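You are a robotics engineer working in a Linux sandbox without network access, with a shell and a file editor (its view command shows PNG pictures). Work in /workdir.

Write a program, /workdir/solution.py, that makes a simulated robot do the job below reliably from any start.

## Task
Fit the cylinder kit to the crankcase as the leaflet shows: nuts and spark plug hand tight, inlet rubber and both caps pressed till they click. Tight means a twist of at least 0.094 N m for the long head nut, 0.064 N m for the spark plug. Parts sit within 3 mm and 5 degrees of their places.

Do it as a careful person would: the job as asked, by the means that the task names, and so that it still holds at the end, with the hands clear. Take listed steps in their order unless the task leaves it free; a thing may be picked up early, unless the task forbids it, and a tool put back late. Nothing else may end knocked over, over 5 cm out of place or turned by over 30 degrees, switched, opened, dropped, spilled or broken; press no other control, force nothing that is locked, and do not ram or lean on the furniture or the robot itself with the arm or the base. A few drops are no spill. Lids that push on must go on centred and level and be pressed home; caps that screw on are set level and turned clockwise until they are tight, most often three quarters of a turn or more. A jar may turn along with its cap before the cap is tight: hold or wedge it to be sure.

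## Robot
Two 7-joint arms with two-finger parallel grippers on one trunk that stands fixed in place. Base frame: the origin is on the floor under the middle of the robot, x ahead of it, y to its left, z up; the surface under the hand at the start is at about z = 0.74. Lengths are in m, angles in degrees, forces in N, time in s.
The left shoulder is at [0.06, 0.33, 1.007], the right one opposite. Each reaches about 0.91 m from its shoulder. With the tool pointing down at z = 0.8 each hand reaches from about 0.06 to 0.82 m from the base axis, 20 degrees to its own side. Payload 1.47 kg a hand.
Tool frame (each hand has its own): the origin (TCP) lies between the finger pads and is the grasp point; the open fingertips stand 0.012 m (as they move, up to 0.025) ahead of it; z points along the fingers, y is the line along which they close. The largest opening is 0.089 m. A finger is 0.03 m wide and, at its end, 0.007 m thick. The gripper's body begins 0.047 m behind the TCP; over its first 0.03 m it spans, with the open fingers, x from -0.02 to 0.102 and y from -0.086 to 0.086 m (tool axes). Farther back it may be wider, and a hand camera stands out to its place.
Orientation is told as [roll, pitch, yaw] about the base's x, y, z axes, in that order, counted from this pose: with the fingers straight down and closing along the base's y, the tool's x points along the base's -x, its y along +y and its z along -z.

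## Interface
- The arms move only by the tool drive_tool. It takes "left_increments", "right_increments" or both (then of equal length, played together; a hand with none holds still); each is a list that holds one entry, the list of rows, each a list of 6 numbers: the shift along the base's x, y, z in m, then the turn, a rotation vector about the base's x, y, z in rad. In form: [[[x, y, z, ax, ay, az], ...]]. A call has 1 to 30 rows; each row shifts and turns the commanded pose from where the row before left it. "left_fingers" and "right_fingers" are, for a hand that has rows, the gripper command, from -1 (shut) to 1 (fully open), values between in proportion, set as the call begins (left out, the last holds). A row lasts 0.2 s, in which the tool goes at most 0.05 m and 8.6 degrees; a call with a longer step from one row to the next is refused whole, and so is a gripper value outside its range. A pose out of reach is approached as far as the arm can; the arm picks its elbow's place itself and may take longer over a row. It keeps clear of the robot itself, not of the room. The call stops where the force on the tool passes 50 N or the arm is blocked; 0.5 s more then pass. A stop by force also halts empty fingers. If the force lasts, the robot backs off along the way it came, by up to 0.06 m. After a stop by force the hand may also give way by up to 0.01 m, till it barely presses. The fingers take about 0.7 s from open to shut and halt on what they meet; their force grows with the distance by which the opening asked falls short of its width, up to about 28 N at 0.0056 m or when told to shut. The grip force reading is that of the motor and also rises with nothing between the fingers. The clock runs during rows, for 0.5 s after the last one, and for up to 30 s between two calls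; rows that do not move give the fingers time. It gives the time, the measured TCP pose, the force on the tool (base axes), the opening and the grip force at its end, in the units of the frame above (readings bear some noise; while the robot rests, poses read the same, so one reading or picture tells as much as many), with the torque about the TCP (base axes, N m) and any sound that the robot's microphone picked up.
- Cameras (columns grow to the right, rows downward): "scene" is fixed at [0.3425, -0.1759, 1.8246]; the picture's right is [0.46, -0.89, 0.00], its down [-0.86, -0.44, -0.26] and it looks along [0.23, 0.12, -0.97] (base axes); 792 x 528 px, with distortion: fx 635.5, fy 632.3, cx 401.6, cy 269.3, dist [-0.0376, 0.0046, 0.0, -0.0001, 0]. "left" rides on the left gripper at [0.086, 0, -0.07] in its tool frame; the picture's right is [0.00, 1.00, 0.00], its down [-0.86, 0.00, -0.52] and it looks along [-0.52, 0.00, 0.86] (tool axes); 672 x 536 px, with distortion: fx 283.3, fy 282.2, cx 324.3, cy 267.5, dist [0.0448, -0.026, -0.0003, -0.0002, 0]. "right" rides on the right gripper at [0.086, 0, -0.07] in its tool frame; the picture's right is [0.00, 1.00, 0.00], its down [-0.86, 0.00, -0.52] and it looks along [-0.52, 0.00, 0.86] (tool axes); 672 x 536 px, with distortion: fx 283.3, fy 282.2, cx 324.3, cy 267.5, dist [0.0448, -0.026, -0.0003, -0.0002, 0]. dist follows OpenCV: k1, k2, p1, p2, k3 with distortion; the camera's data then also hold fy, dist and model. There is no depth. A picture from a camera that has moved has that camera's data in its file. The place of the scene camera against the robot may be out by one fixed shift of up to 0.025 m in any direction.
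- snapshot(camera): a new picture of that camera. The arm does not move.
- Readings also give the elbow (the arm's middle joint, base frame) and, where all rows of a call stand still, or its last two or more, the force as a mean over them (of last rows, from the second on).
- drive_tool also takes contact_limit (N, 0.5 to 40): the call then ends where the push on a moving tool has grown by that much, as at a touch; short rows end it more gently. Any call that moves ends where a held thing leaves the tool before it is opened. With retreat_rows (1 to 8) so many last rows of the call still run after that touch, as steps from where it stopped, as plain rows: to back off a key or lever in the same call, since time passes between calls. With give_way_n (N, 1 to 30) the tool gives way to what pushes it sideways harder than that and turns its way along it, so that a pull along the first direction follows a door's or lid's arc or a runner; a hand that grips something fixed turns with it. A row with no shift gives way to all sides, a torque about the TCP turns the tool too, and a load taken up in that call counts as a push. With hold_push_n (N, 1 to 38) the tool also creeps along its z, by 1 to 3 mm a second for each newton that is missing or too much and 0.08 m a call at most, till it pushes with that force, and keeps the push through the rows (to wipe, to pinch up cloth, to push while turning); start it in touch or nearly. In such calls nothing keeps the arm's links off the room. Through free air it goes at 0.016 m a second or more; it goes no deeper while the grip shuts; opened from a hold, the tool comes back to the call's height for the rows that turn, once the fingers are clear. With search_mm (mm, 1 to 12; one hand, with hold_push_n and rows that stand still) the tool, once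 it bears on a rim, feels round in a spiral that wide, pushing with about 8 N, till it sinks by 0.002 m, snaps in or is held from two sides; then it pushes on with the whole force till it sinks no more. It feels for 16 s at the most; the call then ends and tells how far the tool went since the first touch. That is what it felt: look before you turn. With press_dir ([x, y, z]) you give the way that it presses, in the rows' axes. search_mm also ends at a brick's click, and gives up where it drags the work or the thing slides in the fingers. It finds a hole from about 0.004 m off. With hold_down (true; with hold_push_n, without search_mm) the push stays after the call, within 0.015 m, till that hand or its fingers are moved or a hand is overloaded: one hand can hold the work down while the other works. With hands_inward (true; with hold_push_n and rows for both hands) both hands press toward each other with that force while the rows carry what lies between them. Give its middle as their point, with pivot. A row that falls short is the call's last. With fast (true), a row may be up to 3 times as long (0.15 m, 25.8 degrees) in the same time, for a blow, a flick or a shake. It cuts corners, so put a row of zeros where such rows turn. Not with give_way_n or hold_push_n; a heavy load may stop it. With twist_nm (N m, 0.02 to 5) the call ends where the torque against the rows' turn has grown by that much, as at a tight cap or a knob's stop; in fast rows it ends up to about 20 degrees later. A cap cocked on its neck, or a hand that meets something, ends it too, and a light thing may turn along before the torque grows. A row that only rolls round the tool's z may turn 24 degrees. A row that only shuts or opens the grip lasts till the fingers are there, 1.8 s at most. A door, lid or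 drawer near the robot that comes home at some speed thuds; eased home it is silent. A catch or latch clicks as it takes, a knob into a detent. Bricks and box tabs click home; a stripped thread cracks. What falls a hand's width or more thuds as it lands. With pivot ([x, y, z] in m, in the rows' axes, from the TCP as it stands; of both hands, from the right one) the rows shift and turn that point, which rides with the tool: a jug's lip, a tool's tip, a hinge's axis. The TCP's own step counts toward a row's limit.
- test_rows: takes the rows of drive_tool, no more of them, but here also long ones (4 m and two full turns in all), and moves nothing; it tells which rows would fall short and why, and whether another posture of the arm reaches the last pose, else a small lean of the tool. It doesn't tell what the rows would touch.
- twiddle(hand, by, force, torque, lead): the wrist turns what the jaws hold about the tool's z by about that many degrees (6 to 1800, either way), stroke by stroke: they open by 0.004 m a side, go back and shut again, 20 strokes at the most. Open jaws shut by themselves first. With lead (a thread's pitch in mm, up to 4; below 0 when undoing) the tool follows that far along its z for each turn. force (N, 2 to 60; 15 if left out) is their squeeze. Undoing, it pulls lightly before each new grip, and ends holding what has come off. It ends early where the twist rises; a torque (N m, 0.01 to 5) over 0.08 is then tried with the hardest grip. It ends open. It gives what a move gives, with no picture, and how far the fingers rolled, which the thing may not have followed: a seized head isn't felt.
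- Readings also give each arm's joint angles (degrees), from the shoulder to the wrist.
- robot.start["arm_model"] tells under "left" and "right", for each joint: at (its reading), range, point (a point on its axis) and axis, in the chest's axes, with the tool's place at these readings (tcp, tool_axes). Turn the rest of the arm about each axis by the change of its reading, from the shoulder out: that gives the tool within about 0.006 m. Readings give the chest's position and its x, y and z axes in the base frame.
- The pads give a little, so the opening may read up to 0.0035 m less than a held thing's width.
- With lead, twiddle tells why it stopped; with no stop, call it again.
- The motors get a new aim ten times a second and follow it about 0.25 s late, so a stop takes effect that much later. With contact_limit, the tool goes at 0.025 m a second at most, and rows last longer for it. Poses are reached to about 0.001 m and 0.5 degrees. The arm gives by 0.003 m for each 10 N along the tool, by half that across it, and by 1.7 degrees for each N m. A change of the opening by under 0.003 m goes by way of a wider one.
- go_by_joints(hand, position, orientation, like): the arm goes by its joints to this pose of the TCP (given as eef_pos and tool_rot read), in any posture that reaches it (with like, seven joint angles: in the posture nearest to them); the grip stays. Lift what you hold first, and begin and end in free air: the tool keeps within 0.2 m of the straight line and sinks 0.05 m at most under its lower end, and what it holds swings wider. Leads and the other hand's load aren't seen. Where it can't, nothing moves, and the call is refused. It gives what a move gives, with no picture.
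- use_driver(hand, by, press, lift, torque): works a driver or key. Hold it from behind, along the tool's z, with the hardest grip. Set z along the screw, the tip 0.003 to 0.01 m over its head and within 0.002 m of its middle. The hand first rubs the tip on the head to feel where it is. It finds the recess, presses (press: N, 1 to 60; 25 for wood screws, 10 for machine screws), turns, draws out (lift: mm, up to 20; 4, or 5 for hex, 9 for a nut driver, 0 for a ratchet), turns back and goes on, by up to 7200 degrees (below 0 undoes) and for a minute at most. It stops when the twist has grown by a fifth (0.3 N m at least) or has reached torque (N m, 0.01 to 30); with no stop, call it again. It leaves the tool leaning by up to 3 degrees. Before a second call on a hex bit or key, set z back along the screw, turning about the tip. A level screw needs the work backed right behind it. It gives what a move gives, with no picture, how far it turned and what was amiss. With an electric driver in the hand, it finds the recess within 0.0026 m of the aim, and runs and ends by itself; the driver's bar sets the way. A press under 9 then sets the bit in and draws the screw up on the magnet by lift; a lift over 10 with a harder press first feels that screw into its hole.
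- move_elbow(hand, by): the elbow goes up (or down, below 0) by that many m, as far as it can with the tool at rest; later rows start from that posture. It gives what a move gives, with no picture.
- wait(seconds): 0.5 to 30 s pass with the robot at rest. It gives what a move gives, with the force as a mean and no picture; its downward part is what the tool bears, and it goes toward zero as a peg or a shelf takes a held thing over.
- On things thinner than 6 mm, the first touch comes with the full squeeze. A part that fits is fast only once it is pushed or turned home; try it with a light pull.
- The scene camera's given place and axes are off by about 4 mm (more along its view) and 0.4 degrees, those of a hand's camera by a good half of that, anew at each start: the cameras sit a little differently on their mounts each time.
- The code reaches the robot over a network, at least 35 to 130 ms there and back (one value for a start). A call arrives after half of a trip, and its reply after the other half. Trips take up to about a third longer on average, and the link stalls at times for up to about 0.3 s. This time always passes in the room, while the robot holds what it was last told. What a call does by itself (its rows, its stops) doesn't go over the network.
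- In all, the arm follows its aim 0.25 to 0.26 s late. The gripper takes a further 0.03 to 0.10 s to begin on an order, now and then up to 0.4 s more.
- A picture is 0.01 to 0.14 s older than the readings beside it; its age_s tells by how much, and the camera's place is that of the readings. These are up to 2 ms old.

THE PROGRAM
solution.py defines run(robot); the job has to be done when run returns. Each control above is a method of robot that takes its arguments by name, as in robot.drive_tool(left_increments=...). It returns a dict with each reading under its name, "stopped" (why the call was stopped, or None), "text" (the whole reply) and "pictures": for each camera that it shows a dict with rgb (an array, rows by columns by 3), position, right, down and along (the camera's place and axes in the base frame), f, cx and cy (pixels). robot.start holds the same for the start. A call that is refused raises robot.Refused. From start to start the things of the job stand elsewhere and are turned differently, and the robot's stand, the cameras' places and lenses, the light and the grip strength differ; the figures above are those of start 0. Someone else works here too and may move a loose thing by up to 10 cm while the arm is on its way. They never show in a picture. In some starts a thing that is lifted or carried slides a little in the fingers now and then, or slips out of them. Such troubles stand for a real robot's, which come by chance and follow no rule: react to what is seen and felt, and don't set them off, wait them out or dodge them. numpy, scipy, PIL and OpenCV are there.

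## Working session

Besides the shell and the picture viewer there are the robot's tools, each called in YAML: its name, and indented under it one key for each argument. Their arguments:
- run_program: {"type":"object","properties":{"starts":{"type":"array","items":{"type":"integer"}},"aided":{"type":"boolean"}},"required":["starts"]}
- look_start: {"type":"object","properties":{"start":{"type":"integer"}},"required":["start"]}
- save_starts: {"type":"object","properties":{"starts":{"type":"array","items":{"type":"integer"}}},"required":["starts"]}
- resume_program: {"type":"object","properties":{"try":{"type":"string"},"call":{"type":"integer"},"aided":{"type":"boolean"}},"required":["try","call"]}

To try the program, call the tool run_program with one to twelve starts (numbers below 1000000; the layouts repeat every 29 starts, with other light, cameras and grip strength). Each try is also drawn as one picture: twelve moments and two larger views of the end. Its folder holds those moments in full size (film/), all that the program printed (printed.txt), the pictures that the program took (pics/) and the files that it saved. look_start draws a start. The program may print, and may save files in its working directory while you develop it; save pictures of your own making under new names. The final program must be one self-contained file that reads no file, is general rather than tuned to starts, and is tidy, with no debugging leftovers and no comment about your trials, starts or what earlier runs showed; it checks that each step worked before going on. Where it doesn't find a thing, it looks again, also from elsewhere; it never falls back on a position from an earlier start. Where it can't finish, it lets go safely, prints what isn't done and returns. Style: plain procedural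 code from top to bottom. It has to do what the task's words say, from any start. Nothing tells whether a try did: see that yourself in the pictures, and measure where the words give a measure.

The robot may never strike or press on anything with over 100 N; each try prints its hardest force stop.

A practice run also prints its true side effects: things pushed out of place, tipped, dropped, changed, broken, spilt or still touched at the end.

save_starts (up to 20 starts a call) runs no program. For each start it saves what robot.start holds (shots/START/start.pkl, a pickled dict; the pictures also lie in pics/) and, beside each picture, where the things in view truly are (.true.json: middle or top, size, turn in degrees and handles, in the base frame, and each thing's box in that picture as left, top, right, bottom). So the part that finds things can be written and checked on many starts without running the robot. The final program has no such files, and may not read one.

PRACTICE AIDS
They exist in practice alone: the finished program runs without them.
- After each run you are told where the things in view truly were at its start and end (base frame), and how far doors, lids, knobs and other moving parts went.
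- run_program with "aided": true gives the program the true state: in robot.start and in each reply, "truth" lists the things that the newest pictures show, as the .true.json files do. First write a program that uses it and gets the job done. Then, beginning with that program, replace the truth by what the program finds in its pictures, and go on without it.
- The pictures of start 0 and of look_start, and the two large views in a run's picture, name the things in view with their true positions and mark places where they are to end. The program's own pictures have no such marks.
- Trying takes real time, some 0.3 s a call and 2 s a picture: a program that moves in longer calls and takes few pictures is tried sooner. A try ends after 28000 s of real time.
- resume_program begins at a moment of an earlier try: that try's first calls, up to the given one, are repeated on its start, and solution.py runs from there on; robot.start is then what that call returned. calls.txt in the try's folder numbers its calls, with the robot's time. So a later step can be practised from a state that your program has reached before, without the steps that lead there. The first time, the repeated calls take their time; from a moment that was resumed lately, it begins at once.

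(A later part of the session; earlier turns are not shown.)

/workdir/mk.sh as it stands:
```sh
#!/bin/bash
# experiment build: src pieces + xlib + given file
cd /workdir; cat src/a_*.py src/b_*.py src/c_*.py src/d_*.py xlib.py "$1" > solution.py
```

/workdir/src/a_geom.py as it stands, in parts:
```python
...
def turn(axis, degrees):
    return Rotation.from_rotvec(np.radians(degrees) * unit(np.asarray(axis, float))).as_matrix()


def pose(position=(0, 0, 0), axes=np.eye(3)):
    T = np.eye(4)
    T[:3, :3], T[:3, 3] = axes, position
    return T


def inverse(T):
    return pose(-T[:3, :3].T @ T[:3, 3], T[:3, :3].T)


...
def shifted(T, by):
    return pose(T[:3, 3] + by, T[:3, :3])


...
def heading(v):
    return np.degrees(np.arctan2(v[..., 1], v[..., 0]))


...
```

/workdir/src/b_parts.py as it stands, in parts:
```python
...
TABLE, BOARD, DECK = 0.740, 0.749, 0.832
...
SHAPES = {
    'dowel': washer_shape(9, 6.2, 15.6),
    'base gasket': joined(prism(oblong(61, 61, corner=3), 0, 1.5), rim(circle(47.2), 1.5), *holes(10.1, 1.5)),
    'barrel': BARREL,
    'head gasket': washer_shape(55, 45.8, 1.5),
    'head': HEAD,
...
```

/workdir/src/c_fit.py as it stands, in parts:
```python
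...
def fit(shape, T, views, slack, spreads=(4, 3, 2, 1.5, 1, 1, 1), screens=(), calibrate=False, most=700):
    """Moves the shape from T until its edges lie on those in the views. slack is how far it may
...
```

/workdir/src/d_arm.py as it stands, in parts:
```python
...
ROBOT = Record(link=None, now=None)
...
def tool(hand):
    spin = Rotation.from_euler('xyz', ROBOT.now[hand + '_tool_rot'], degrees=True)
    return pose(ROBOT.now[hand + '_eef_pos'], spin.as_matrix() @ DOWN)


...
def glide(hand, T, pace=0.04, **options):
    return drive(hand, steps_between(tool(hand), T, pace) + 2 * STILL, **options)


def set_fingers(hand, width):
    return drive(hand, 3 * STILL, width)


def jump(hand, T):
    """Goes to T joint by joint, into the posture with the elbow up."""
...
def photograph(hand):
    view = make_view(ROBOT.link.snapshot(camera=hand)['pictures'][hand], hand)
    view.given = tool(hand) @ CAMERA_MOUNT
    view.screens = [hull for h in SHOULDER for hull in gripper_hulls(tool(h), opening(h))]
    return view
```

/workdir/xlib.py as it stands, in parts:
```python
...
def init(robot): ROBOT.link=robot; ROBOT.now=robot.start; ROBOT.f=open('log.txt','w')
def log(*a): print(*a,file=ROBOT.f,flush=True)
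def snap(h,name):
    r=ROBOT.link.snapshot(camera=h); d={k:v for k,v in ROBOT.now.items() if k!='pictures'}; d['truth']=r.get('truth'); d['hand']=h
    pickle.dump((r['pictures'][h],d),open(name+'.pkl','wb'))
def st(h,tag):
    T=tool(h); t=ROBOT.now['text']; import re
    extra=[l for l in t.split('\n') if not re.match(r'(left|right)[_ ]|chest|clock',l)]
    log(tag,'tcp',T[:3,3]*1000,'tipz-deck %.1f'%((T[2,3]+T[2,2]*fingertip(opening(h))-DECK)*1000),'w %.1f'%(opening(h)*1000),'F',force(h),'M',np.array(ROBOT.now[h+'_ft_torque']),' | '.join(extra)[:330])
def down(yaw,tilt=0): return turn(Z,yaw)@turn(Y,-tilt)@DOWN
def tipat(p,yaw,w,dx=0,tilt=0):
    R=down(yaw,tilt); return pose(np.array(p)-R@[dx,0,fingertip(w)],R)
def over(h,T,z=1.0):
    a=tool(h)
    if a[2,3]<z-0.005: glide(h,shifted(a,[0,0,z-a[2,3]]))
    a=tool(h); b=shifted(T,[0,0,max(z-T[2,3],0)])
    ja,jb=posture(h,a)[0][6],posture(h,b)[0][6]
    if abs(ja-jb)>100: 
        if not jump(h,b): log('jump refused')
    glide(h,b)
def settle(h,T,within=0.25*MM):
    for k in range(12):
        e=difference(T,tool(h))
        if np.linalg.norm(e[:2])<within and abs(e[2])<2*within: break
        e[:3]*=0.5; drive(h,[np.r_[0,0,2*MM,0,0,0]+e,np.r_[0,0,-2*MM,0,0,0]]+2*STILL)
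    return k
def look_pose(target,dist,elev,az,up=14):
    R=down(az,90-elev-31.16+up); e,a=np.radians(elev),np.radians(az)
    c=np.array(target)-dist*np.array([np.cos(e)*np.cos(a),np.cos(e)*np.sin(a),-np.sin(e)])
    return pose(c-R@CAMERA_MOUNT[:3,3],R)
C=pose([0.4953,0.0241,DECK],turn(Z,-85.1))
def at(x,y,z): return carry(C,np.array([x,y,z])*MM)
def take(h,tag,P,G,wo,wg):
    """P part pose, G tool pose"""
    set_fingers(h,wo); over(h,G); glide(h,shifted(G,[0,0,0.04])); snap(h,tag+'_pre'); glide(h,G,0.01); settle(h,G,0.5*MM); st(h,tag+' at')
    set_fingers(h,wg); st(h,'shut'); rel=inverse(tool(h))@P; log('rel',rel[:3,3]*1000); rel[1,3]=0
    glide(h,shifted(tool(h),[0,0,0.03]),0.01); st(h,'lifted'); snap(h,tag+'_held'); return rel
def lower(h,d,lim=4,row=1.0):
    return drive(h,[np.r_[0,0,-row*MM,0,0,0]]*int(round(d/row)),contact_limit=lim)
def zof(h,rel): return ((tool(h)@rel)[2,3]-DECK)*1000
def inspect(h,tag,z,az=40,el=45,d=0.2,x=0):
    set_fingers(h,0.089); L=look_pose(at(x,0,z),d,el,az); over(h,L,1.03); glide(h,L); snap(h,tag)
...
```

View /workdir/start0/pics/000_scene.png

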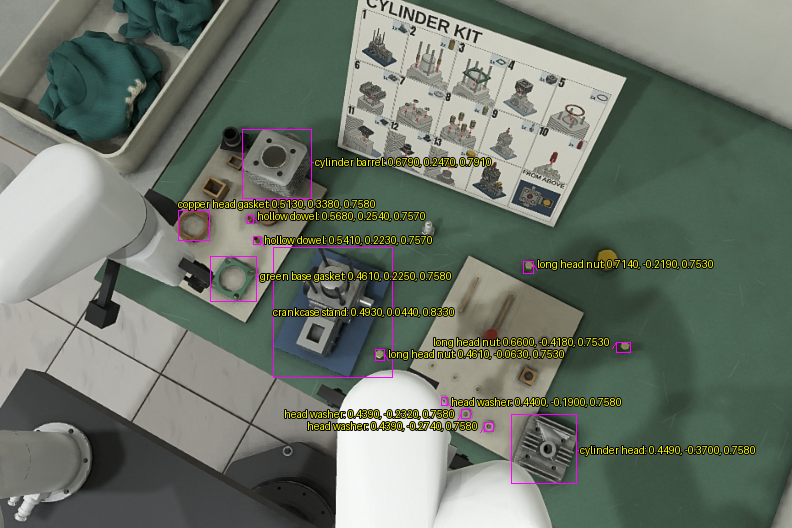

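View /workdir/v/cat0.png

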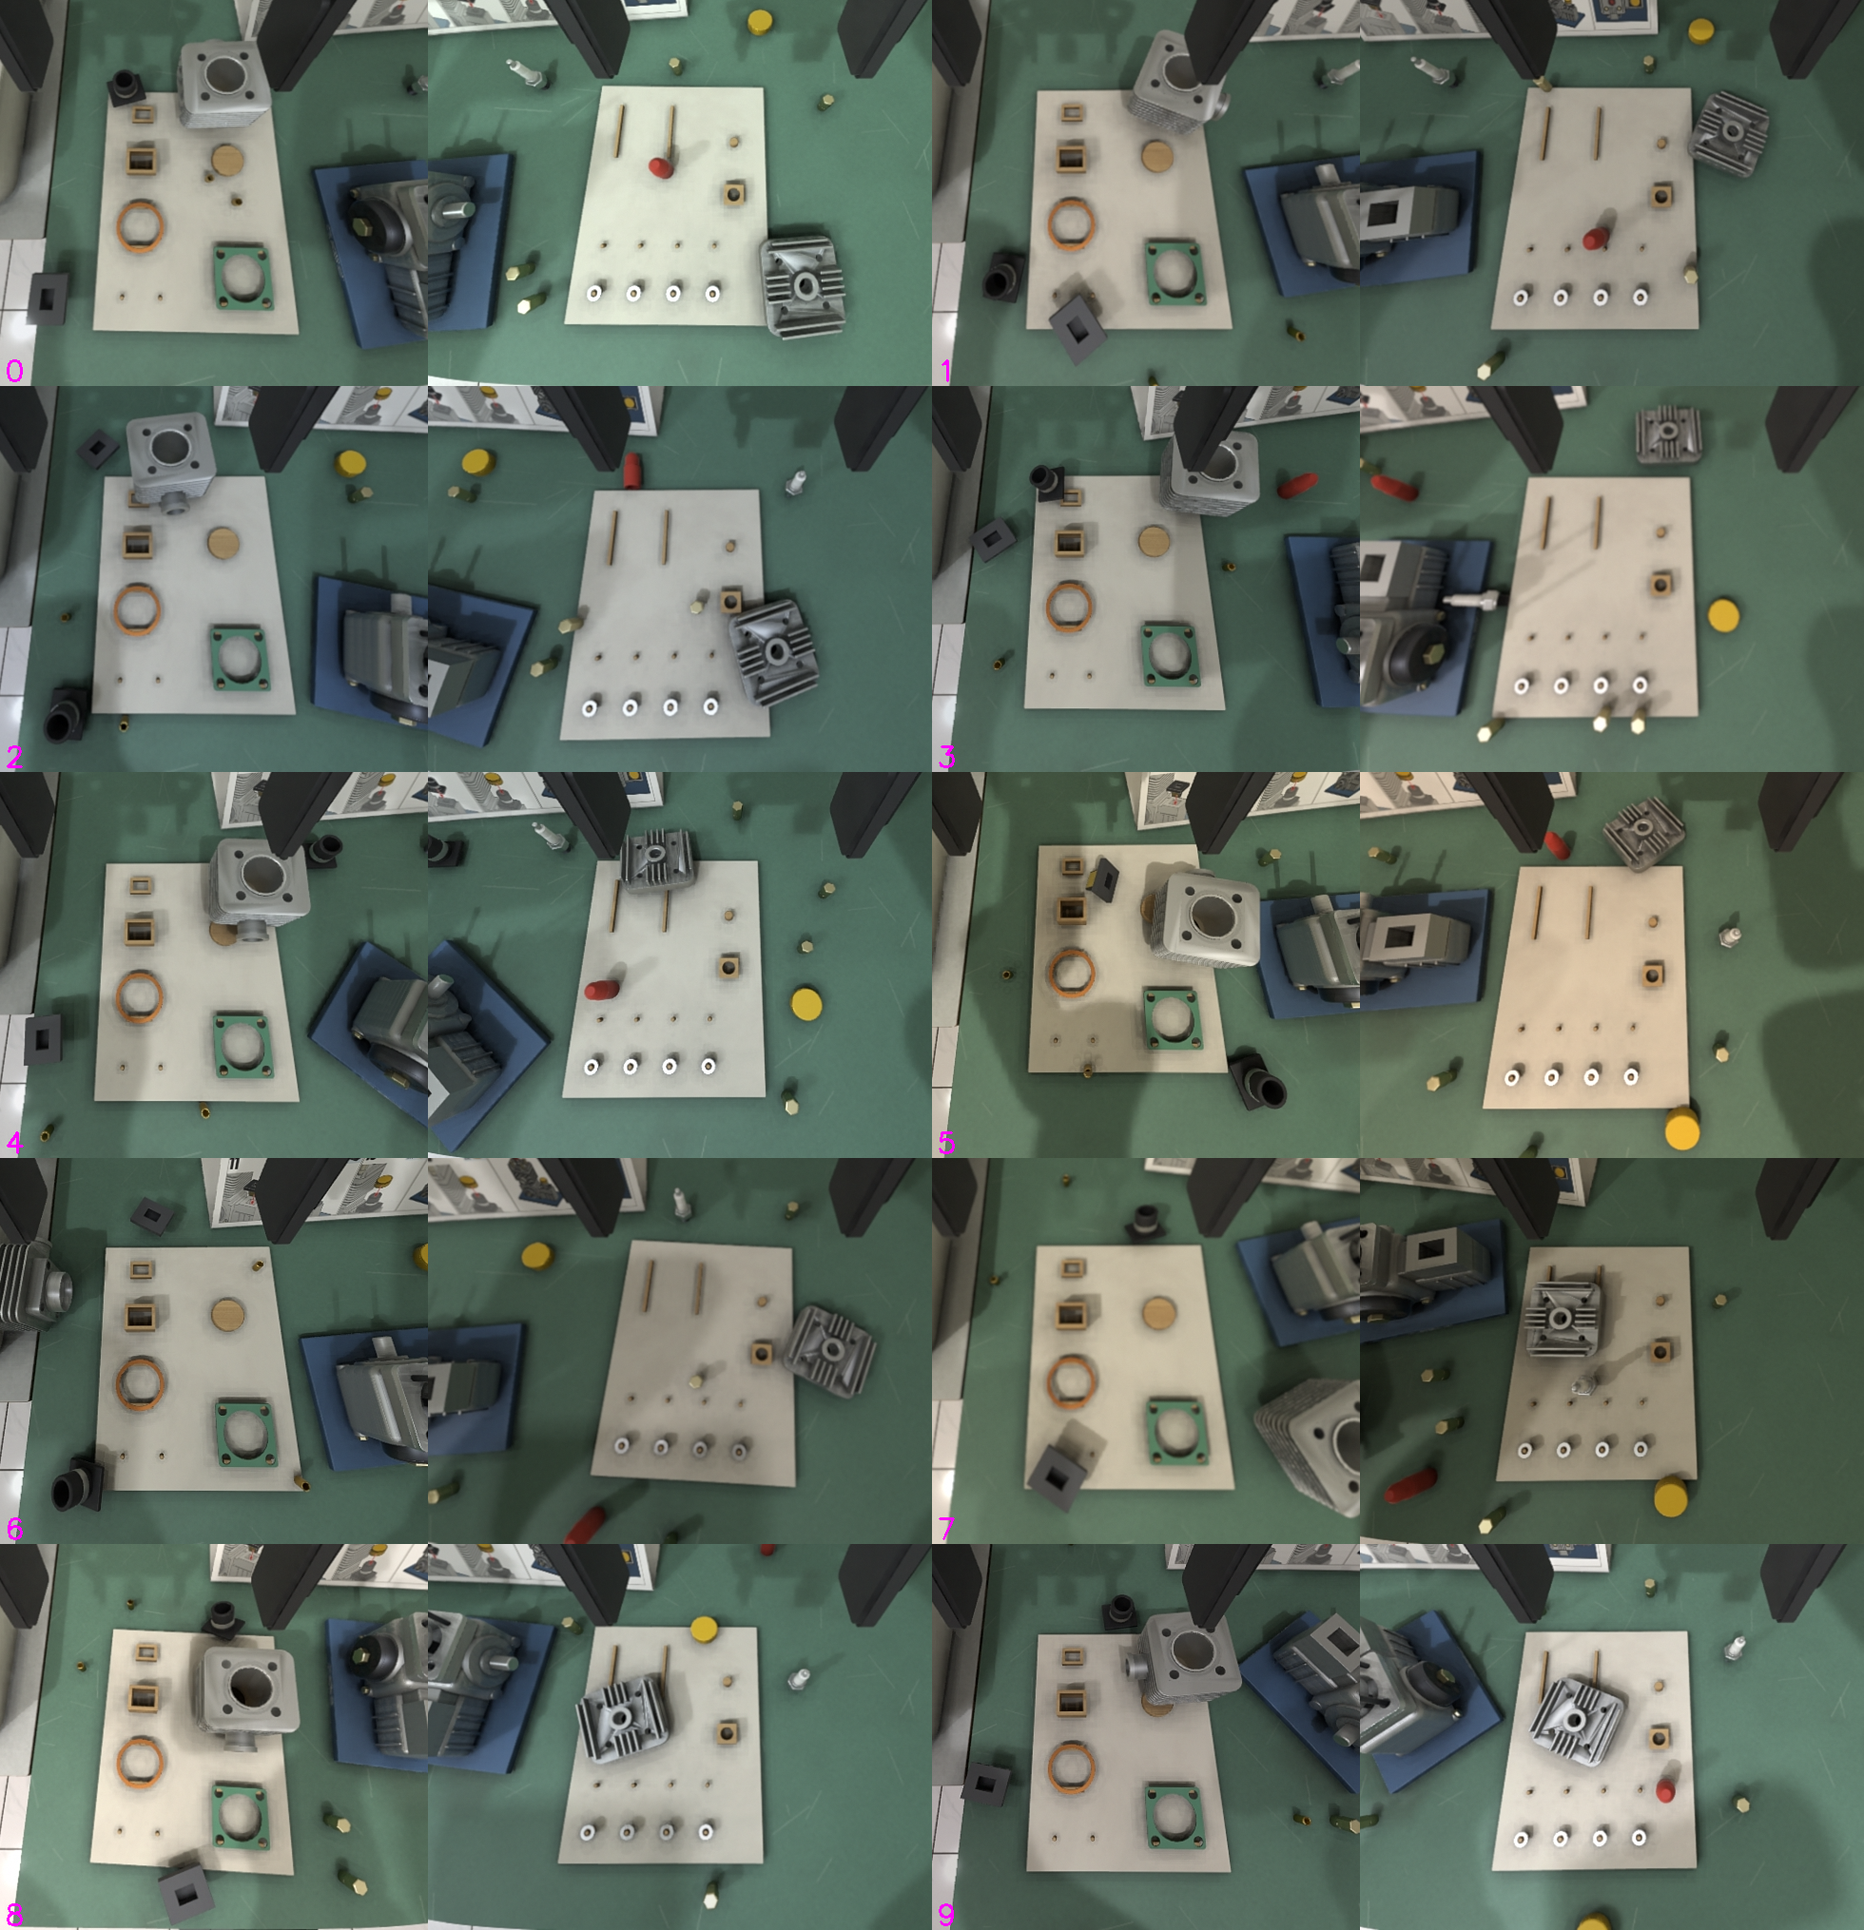

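```bash
cd /workdir && cat x4.py x3.py x2.py x1.py; ls runs/018_start20 runs/009_start20 runs/011_start5; cat runs/018_start20/log.txt | cut -c1-330 | tail -32
```

```text
def tw(h,**k):
    call('twiddle',hand=h,**k); st(h,'twiddle %s'%k); log({a:b for a,b in ROBOT.now.items() if not a.startswith(('left','right','chest','text','pictures','truth'))})
def run(robot):
    init(robot); h='right'
    for k,(p,yaw) in enumerate((([0.3376,0.0383,TABLE],-88),([0.325,-0.214,TABLE],-136))):
        P=pose(p); yaw=yaw+90; yaw=-60+wrap(yaw+60,60)
        rel=take(h,f'n{k}',P,tipat(P[:3,3]+[0,0,0.0145],yaw,0.013),0.026,0.008)
        T=pose(at(*STUDS[k],98),turn(Z,0))@inverse(rel); over(h,T,1.0); glide(h,T,0.01); settle(h,T); snap(h,f'n{k}_above')
        lower(h,14,3,0.5); st(h,'down %.1f'%zof(h,rel)); snap(h,f'n{k}_down')
        if k==1: drive(h,3*STILL,hold_push_n=4,search_mm=2); st(h,'search %.1f'%zof(h,rel))
        for i in range(5):
            tw(h,by=360 if k==0 else 1800,lead=1,force=15,torque=0.15); log('z',zof(h,rel)); snap(h,f'n{k}_t{i}')
            if ROBOT.now['stopped']: break
        glide(h,shifted(tool(h),[0,0,0.04]),0.02); snap(h,f'n{k}_end')
    inspect(h,'end',90,az=-60,el=40,d=0.18)
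def run(robot):
    init(robot); h='right'
    glide('left',shifted(tool('left'),[0,0,0.05])); jump('left',pose([0.33,0.35,1.1],down(60)))
    P=nudged(np.eye(4),np.array([0.54427, -0.179, 0.75453, 0.00732, -0.10731, -0.42263]))
    rel=take(h,'head',P,P@tipat([0,0,0.016],-90,0.0258),0.033,0.0)
    T=C@pose([0,0,0.097])@inverse(rel); over(h,T,1.0); st(h,'over'); glide(h,T,0.01); settle(h,T); snap(h,'head_above')
    lower(h,34,6); st(h,'down %.1f'%zof(h,rel)); snap(h,'head_down')
    drive(h,3*STILL,hold_push_n=6,search_mm=2); st(h,'search %.1f'%zof(h,rel))
    set_fingers(h,0.033); st(h,'open'); glide(h,shifted(tool(h),[0,0,0.04]),0.02); snap(h,'head_end')
    for k,(sx,sy) in enumerate(STUDS):
        P=pose([0.3952,-0.1598-0.042*k,0.7571]); tilt=0 if k<2 else -33
        R=down(-85.1,tilt); inset=np.array([0,0,fingertip(0.0148)-0.0025]) if k<2 else np.array([-0.011,0,fingertip(0.0148)-0.0025])
        rel=take(h,f'w{k}',P,pose(P[:3,3]+[0,0,0.0008]-R@inset,R),0.024,0.011)
        T=pose(at(sx+(0.9 if k==1 else 0),sy,100))@inverse(rel); over(h,T,1.0); glide(h,T,0.01); settle(h,T); snap(h,f'w{k}_above')
        lower(h,12,2,0.5); st(h,'down %.1f'%zof(h,rel))
        T=pose(at(sx+(0.9 if k==1 else 0),sy,zof(h,rel)+0.7))@inverse(rel)
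        if k<2: log('settle',settle(h,T)); st(h,'at %.1f'%zof(h,rel))
        log('err',difference(tool(h),T)[:3]*1000)
        snap(h,f'w{k}_down'); set_fingers(h,0.021); st(h,'open'); glide(h,shifted(tool(h),[0,0,0.04]),0.02); snap(h,f'w{k}_end')
    inspect(h,'end',90,az=-60,el=80,d=0.16)
def run(robot):
    init(robot); h='left'
    P=pose([0.4078,0.207,0.7573],turn(Z,-89.1))
    rel=take(h,'green',P,tipat(P[:3,3]-[0,0,0.003],90.9,0.061),0.075,0.055)
    T=C@pose([0,0,0.097])@inverse(rel); over(h,T,1.0); glide(h,T,0.01); settle(h,T); snap(h,'green_above')
    lower(h,12,3); st(h,'in %.1f'%zof(h,rel)); lower(h,50,4,2); st(h,'down %.1f'%zof(h,rel)); snap(h,'green_down')
    T=C@pose([0,0,zof(h,rel)*MM])@inverse(rel); settle(h,T); set_fingers(h,0.07); st(h,'open'); snap(h,'green_rel'); glide(h,shifted(tool(h),[0,0,0.09]),0.02)
    inspect(h,'green_end',5)
    P=pose([0.6029,0.2657,0.764],turn(Z,-32.3))
    rel=take(h,'barrel',P,tipat(P[:3,3]+[0,0,0.045],-32.3+180,0.084),0.089,0.0)
    T=C@pose([0,0,0.097])@inverse(rel); over(h,shifted(T,[0,0,0.02]),1.04); st(h,'over'); glide(h,T,0.01); settle(h,T); snap(h,'barrel_above')
    for k in range(4):
        s=lower(h,26,6,2); st(h,'down %.1f'%zof(h,rel))
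        if s: break
    snap(h,'barrel_down')
    drive(h,3*STILL,hold_push_n=8,search_mm=3); st(h,'search %.1f'%zof(h,rel))
    set_fingers(h,0.089); st(h,'open'); glide(h,shifted(tool(h),[0,0,0.06]),0.02); st(h,'up')
    inspect(h,'barrel_end',30,el=35,d=0.22)
    P=pose([0.4565,0.3216,0.7568],turn(Z,0))
    rel=take(h,'copper',P,tipat(P[:3,3]-[0,0,0.002],90.9,0.055),0.07,0.05)
    T=C@pose([0,0,0.097],turn(Z,90))@inverse(rel); over(h,T,1.0); glide(h,T,0.01); settle(h,T); snap(h,'copper_above')
    lower(h,34,3); st(h,'down %.1f'%zof(h,rel)); snap(h,'copper_down'); set_fingers(h,0.063); st(h,'open'); glide(h,shifted(tool(h),[0,0,0.06]),0.02)
    inspect(h,'copper_end',65,el=55)
def run(robot):
    init(robot); h='left'
    jump('right',pose([0.33,-0.25,1.1],down(-60))); jump(h,pose([0.35,0.3,1.05],down(60)))
    for k,(p,(sx,sy)) in enumerate((([0.4316,0.3996,TABLE],STUDS[0]),([0.355,0.275,BOARD],STUDS[1]))):
        G=tipat(np.array(p)+[0,0,0.007],50,0.009)
        set_fingers(h,0.025); over(h,G); glide(h,shifted(G,[0,0,0.03])); snap(h,f'pre{k}'); glide(h,G,0.01); st(h,'at')
        set_fingers(h,0); st(h,'shut'); rel=inverse(tool(h))@pose(p); snap(h,f'shut{k}'); rel[1,3]=0; log('rel',rel[:3,3]*1000)
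        glide(h,shifted(G,[0,0,0.03]),0.01); snap(h,f'held{k}')
        R=down(-85.1+45+180 if k==0 else -85.1+45); 
        R=down(-85.1+45+180) 
        P=pose(at(sx,sy,97)-R@rel[:3,3],R); over(h,P,1.0); glide(h,P,0.01); log('settle',settle(h,P)); st(h,'above'); snap(h,f'above{k}')
        drive(h,[np.r_[0,0,-1*MM,0,0,0]]*14,contact_limit=3); st(h,'in')
        snap(h,f'in{k}')
        if ROBOT.now['stopped']:
            drive(h,3*STILL,hold_push_n=6,search_mm=3); st(h,'search')
        d=(DECK+0.047-tool(h)[2,3]+fingertip(0.009))
        drive(h,[np.r_[0,0,d/15,0,0,0]]*15,contact_limit=5); st(h,'down'); snap(h,f'down{k}')
        set_fingers(h,0.016); st(h,'open'); snap(h,f'rel{k}')
        glide(h,shifted(tool(h),[0,0,0.08]),0.02); st(h,'up')
    set_fingers(h,0.089); L=look_pose(at(0,0,10),0.2,50,40); over(h,L); glide(h,L); snap(h,'end')
runs/009_start20:
basegask0.pkl
basegask1.pkl
basegask2.pkl
basegask3.pkl
basegask4.pkl
calls.txt
cylibarr0.pkl
cylibarr1.pkl
cylibarr2.pkl
cylibarr3.pkl
cylibarr4.pkl
cylihead0.pkl
cylihead1.pkl
cylihead2.pkl
cylihead3.pkl
film
film.png
headgask0.pkl
headgask1.pkl
headgask2.pkl
headgask3.pkl
headgask4.pkl
headnut0.pkl
headnut1.pkl
headnut2.pkl
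headwash0.pkl
headwash1.pkl
holldowe0.pkl
holldowe1.pkl
holldowe2.pkl
holldowe3.pkl
holldowe4.pkl
pics
printed.txt
solution.py
truth.pkl
valvbloc0.pkl
valvbloc1.pkl
valvbloc2.pkl
valvbloc3.pkl
valvbloc4.pkl

runs/011_start5:
calls.txt
film
film.png
pics
printed.txt
rubber0.pkl
rubber1.pkl
rubber2.pkl
rubber3.pkl
rubber4.pkl
rubber5.pkl
rubber6.pkl
solution.py
ycap0.pkl
ycap1.pkl
ycap2.pkl
ycap3.pkl
ycap4.pkl
ycap5.pkl
ycap6.pkl

runs/018_start20:
calls.txt
film
film.png
log.txt
pics
plug_above.pkl
plug_down.pkl
plug_end.pkl
plug_held.pkl
plug_pre.pkl
plug_t0.pkl
plug_t1.pkl
printed.txt
red_above.pkl
red_down15.pkl
red_down3.pkl
red_down8.pkl
red_end.pkl
red_held.pkl
red_pre.pkl
reed_above.pkl
reed_down.pkl
reed_end.pkl
reed_held.pkl
reed_pre.pkl
solution.py
twiddle tcp [520.2   3.  957.4] tipz-deck 100.4 w 19.9 F [-0.8  0.8 -1.2] M [-0.01  0.01 -0.01] fingers rolled: 269.0 | strokes: 4 | stopped: the twist at the wrist rose to the torque asked for
twiddle tcp [520.2   3.  957.4] tipz-deck 100.4 w 19.9 F [ 0.8 -0.1  0.9] M [-0.03  0.   -0.01] fingers rolled: 2.0 | strokes: 2 | stopped: the twist at the wrist rose to the torque asked for
plug at tcp [ 430.8 -325.3  808.6] tipz-deck -48.2 w 26.2 F [-0.7  0.  -0.3] M [ 0.01  0.02 -0.01] 
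shut tcp [ 430.8 -325.3  808.6] tipz-deck -48.3 w 12.1 F [-0.3 -0.7 -0.2] M [-0.03 -0.02 -0.02] 
rel [ 0.43 -0.17 59.6 ]
lifted tcp [ 429.9 -325.3  838.9] tipz-deck -18.0 w 12.1 F [ 0.4  0.5 -0.5] M [0.   0.   0.02] 
down 96.0 tcp [495.4  23.4 987.6] tipz-deck 130.7 w 12.1 F [ 0.  -0.9  0.4] M [ 0.02  0.04 -0.01] stopped in row 10 (right hand): the force on the tool changed by as much as was asked; the commanded pose now lies on the row's line, as far along as the tool got
twiddle tcp [494.7  23.7 985.1] tipz-deck 128.1 w 18.9 F [-0.2  0.1  0.4] M [-0.01 -0.03  0.01] fingers rolled: 1110.0 | strokes: 7
z 93.50018244776226
twiddle tcp [494.2  23.2 982.3] tipz-deck 125.3 w 18.9 F [-0.3  1.4  0. ] M [ 0.    0.01 -0.02] fingers rolled: 577.0 | strokes: 6 | stopped: the twist at the wrist rose to the torque asked for
z 90.70188417564096
red at tcp [ 652.8 -414.1  777. ] tipz-deck -79.4 w 34.1 F [-0.3  0.   0.1] M [0.01 0.02 0.01] 
shut tcp [ 652.8 -414.1  776.8] tipz-deck -80.2 w 20.8 F [ 0.2 -0.4  0.1] M [-0.03  0.   -0.01] 
rel [ 0.27  0.08 36.8 ]
lifted tcp [ 653.1 -414.2  807.7] tipz-deck -49.3 w 20.8 F [0.9 0.  0.5] M [-0.01  0.01  0.01] 
down 136.6 tcp [ 494.9   23.7 1005.4] tipz-deck 148.4 w 20.8 F [-0.3 -0.1 -0.6] M [-0.01 -0.01  0.01] stopped in row 10 (right hand): the force on the tool changed by as much as was asked; the commanded pose now lies on the row's line, as far along as the tool got
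down 119.7 tcp [494.9  24.4 988.5] tipz-deck 131.5 w 20.8 F [-0.5 -0.5  0.7] M [ 0.   -0.02  0.  ] stopped in row 13 (right hand): the force on the tool changed by as much as was asked; the commanded pose now lies on the row's line, as far along as the tool got
down 103.5 tcp [494.3  26.3 972.3] tipz-deck 115.3 w 20.8 F [-1.8  1.1  1.8] M [0.04 0.1  0.02] heard: snap | stopped in row 15 (right hand): the force on the tool changed by as much as was asked; the commanded pose now lies on the row's line, as far along as the tool got
reed at tcp [560.  358.8 799.6] tipz-deck -54.7 w 52.0 F [-0.6  0.   0.7] M [0.01 0.01 0.03] 
shut tcp [560.  358.9 799.7] tipz-deck -56.4 w 38.1 F [-0.5 -0.3 -0.5] M [ 0.01 -0.03  0.02] 
rel [-10.01   0.23  26.24]
lifted tcp [559.7 359.7 829.5] tipz-deck -26.6 w 38.1 F [-0.7  0.  -0.7] M [ 0.01  0.   -0.01] 
down -12.9 tcp [503.4 -67.8 845.3] tipz-deck -10.8 w 38.1 F [-0.7 -0.2 -1. ] M [ 0.03  0.01 -0.01] stopped in row 14 (left hand): the force on the tool changed by as much as was asked; the commanded pose now lies on the row's line, as far along as the tool got
```

View /workdir/v/cat1.png

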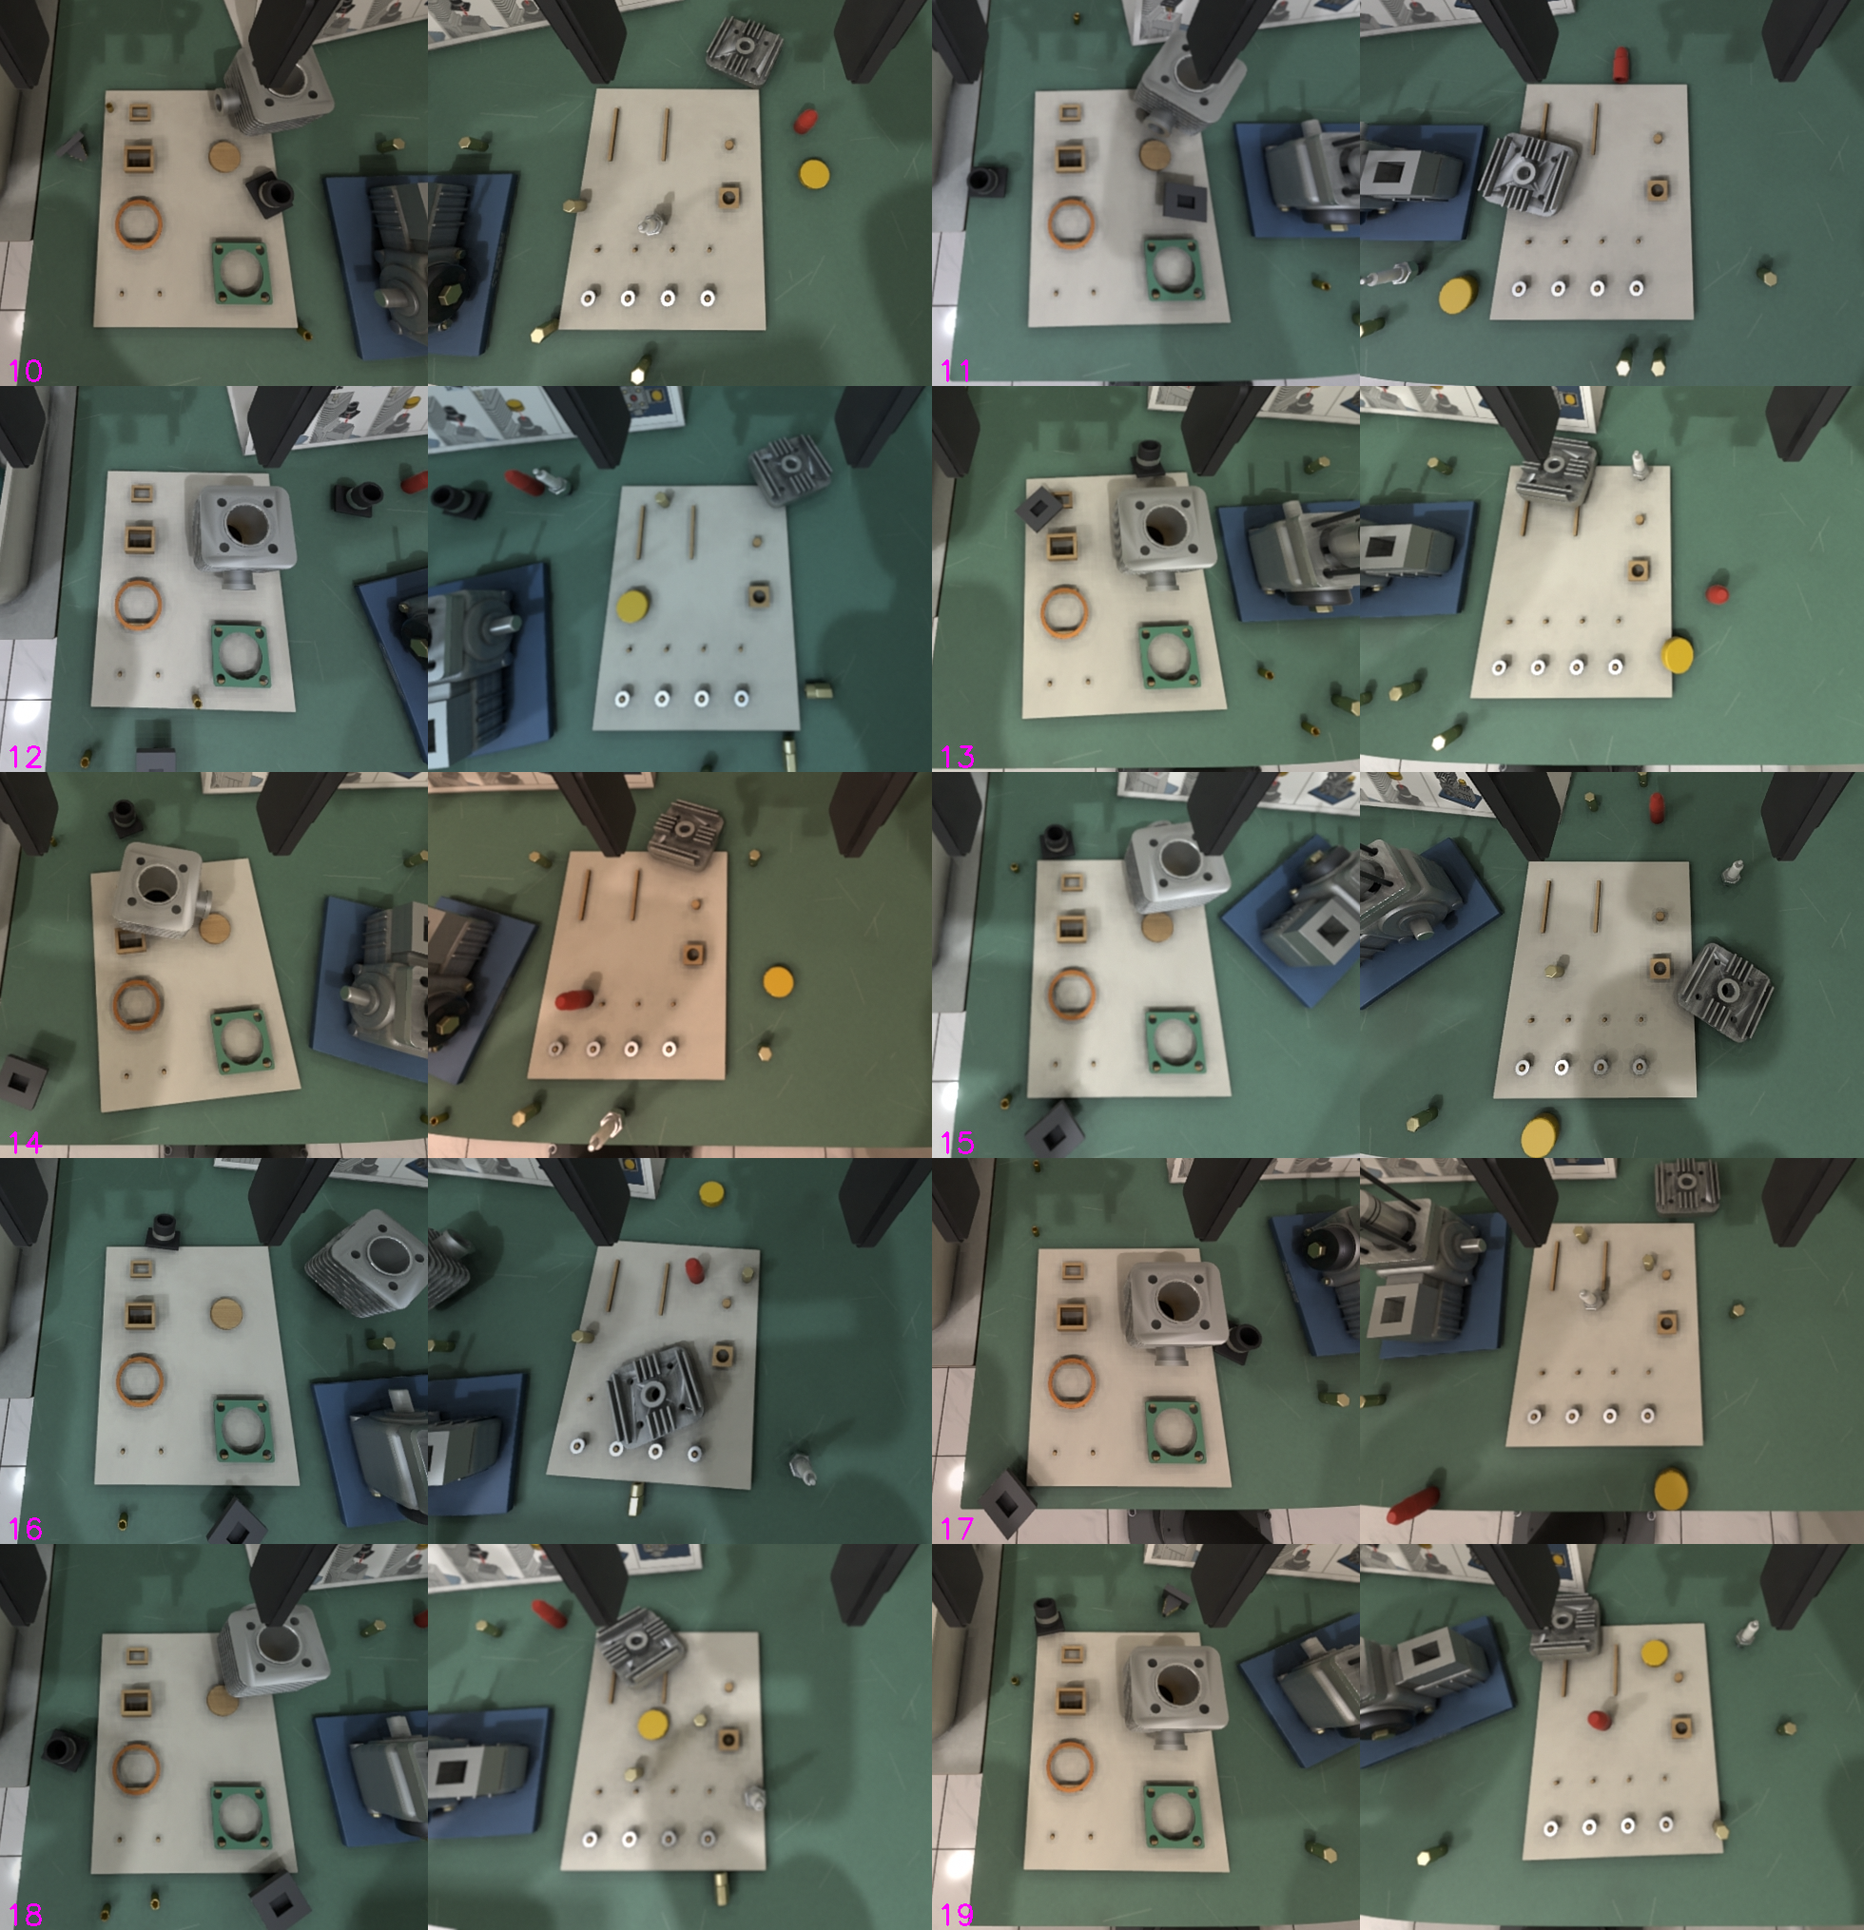

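View /workdir/v/cat2.png

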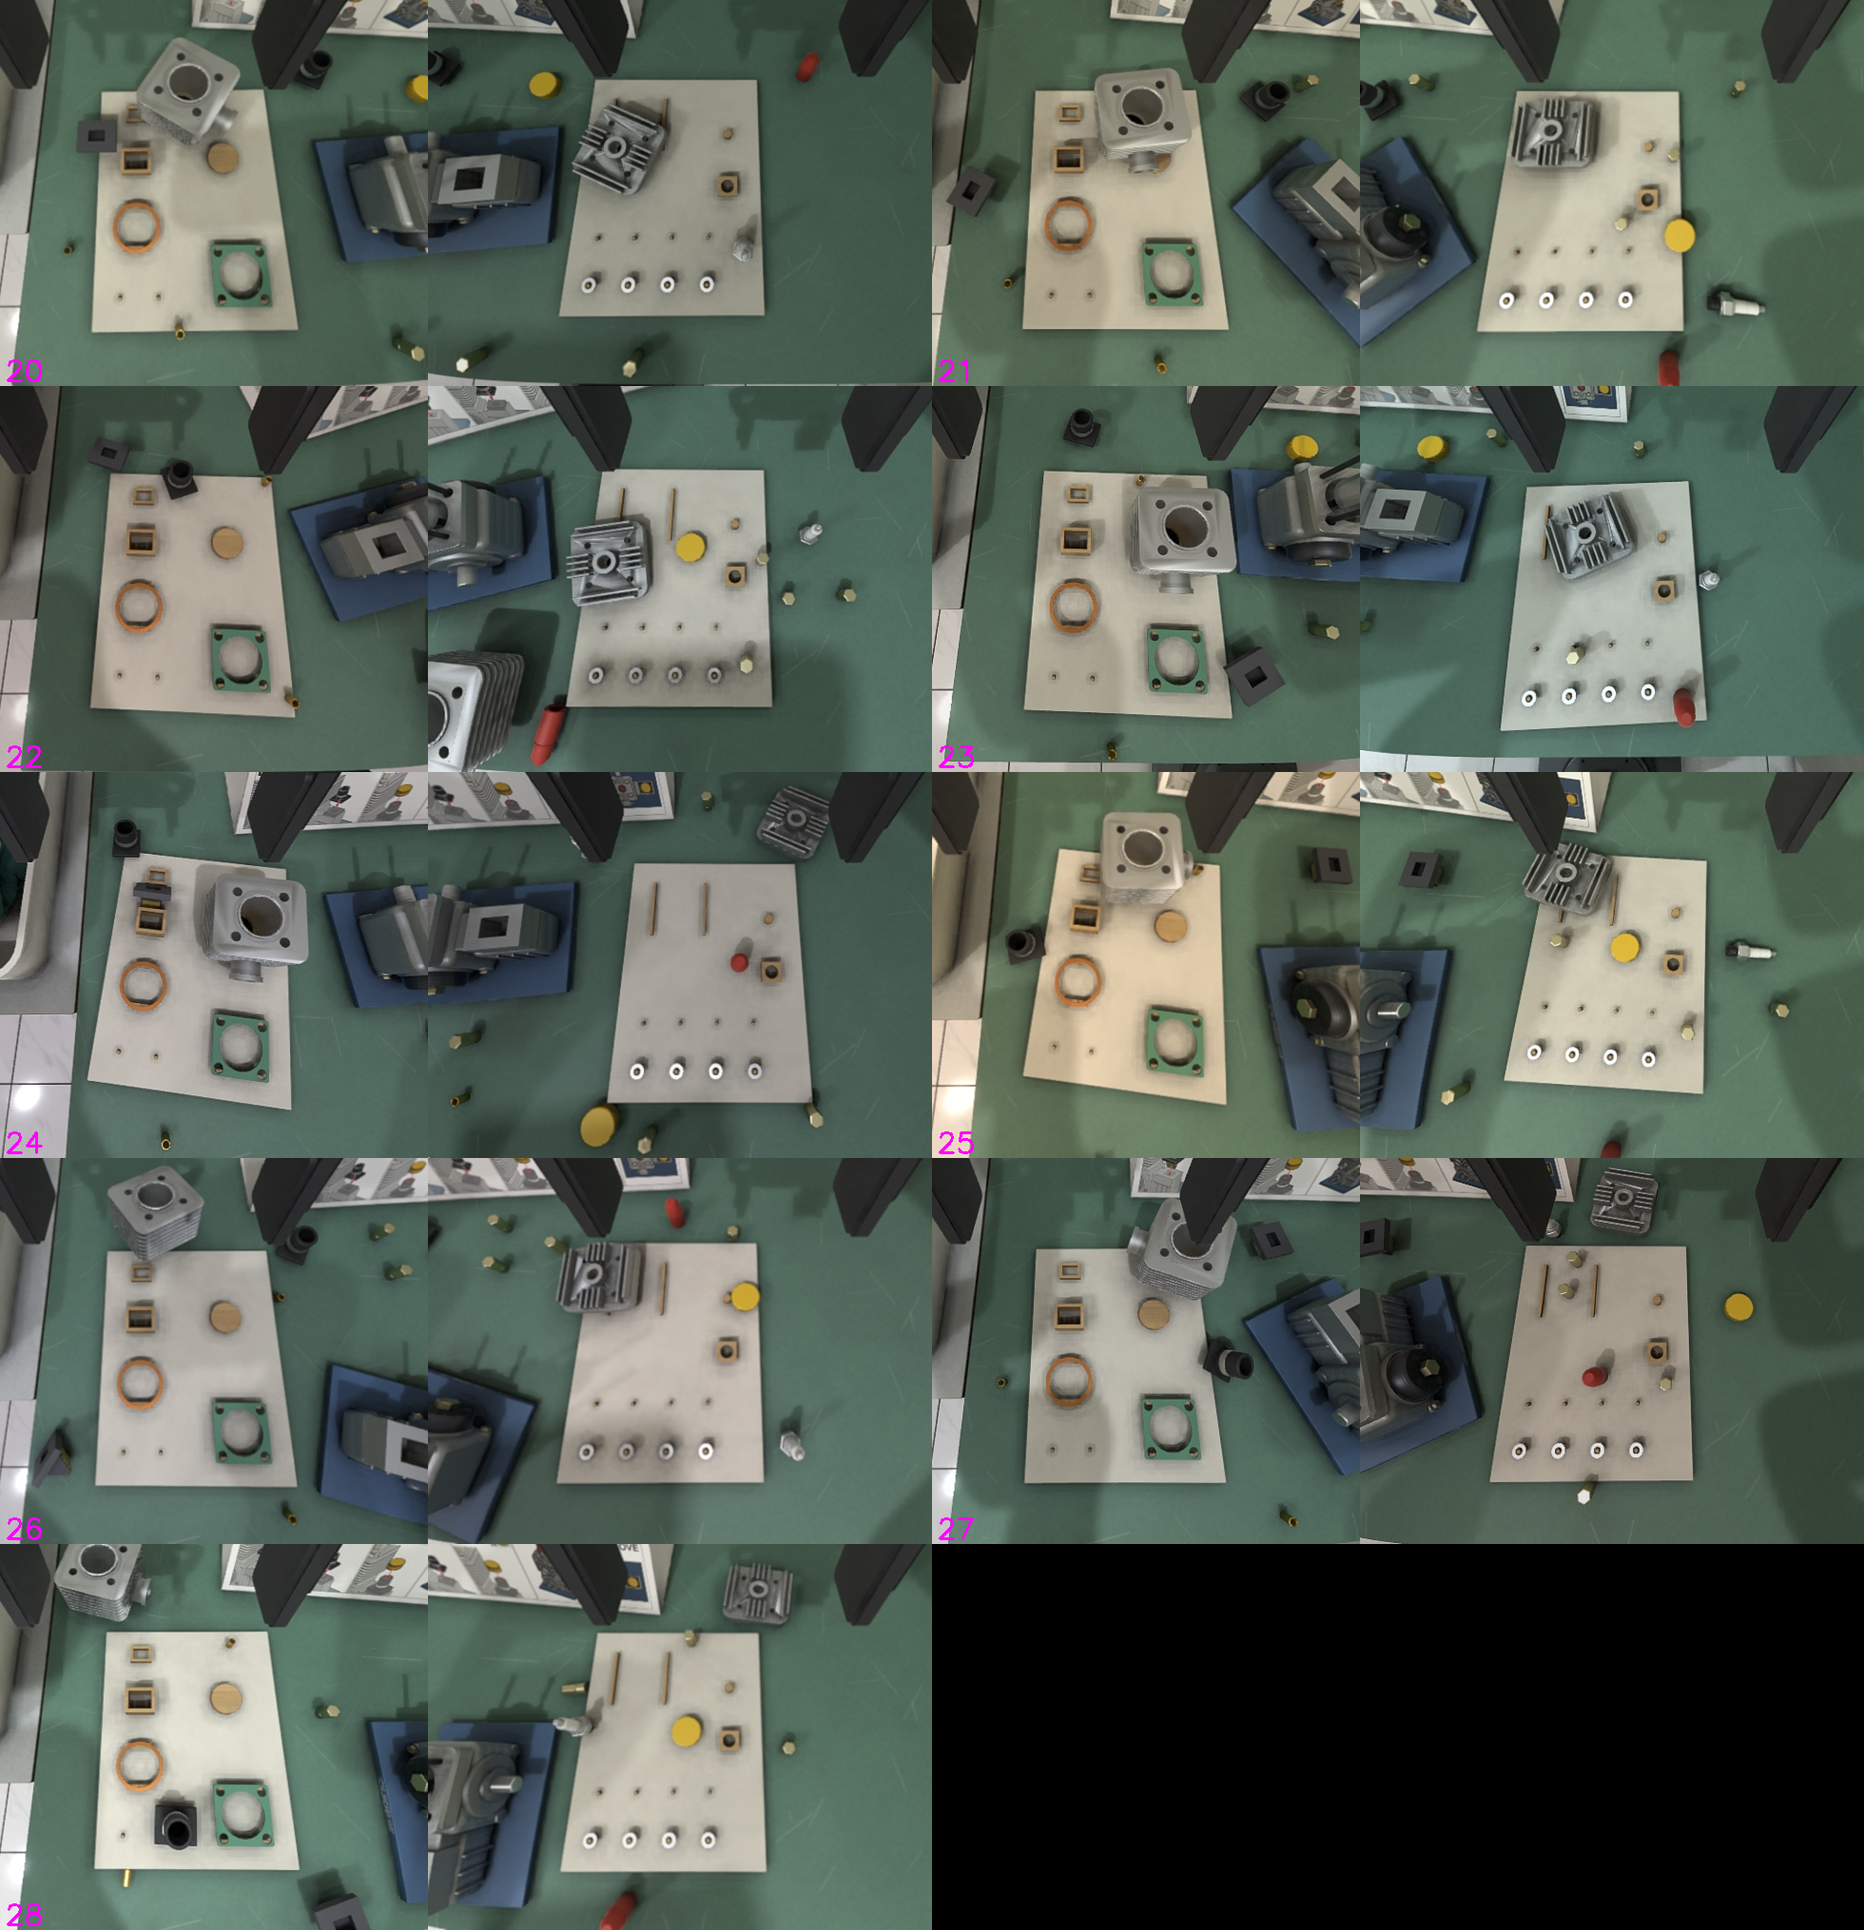

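```bash
cd /workdir && cat > x6.py <<'EOF'
def locate(h,name,P,azs,slack):
    vs=[]
    set_fingers(h,0.089)
    for i,az in enumerate(azs):
        L=look_pose(P[:3,3]+[0,0,0.01],0.19,60,az); over(h,L,1.0); glide(h,L); vs.append(photograph(h)); snap(h,name.replace(' ','')+str(i))
    T,s=fit(SHAPES[name],P,vs,slack,(6,5,4,3,2,1.5,1,1,1)); log(name,T[:3,3]*1000,heading(T[:3,0]),s); return T
def run(robot):
    init(robot); h='left'
    glide('right',pose([0.33,-0.3,1.1],down(-60))); jump(h,pose([0.35,0.3,1.05],down(60)))
    P=pose([0.5597,0.369,0.7735],turn(Z,-89.6))
    rel=take(h,'reed',P,P@tipat([0.010,0,0.0015],180,0.038),0.052,0.0)
    T=C@pose([0.082,0,0.012])@inverse(rel); over(h,T,1.0); glide(h,T,0.02); settle(h,T); snap(h,'reed_above')
    lower(h,32,4,2); st(h,'down %.1f'%zof(h,rel)); snap(h,'reed_down')
    set_fingers(h,0.05); glide(h,shifted(tool(h),[0,0,0.06]),0.02); snap(h,'reed_end')
    P=locate(h,'inlet rubber',pose([0.660,0.089,TABLE+0.0074],turn(Z,-118)),(20,70),(5,5,2,.1,.1,8))
    rel=take(h,'rubber',P,P@tipat([0.0,0,0.012],180,0.029),0.045,0.0)
    T=C@pose([0.082,0,0.004])@inverse(rel); over(h,T,1.0); glide(h,T,0.02); settle(h,T); snap(h,'rubber_above')
    for lim in(3,8,15,25):
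        lower(h,20,lim,1); st(h,'down %.1f'%zof(h,rel)); snap(h,f'rubber_down{lim}')
        if 'heard' in ROBOT.now['text']: break
    set_fingers(h,0.04); glide(h,shifted(tool(h),[0,0,0.06]),0.02); snap(h,'rubber_end')
    P=locate(h,'inlet cap',pose([0.639,-0.053,TABLE]),(0,30),(5,5,2,.1,.1,.1))
    rel=take(h,'ycap',P,tipat(P[:3,3]+[0,0,0.003],60,0.0346),0.05,0.0)
    T=pose(at(82,0,32),P[:3,:3])@inverse(rel); over(h,T,1.0); glide(h,T,0.02); settle(h,T); snap(h,'ycap_above')
    for lim in(3,8,15,25):
        lower(h,20,lim,1); st(h,'down %.1f'%zof(h,rel)); snap(h,f'ycap_down{lim}')
        if 'heard' in ROBOT.now['text']: break
    set_fingers(h,0.046); glide(h,shifted(tool(h),[0,0,0.06]),0.02); snap(h,'ycap_end')
    inspect(h,'end0',10,az=10,el=35,d=0.17,x=82)
    inspect(h,'end1',10,az=50,el=35,d=0.17,x=82)
EOF
./mk.sh x6.py
```

```text
(no output)
```

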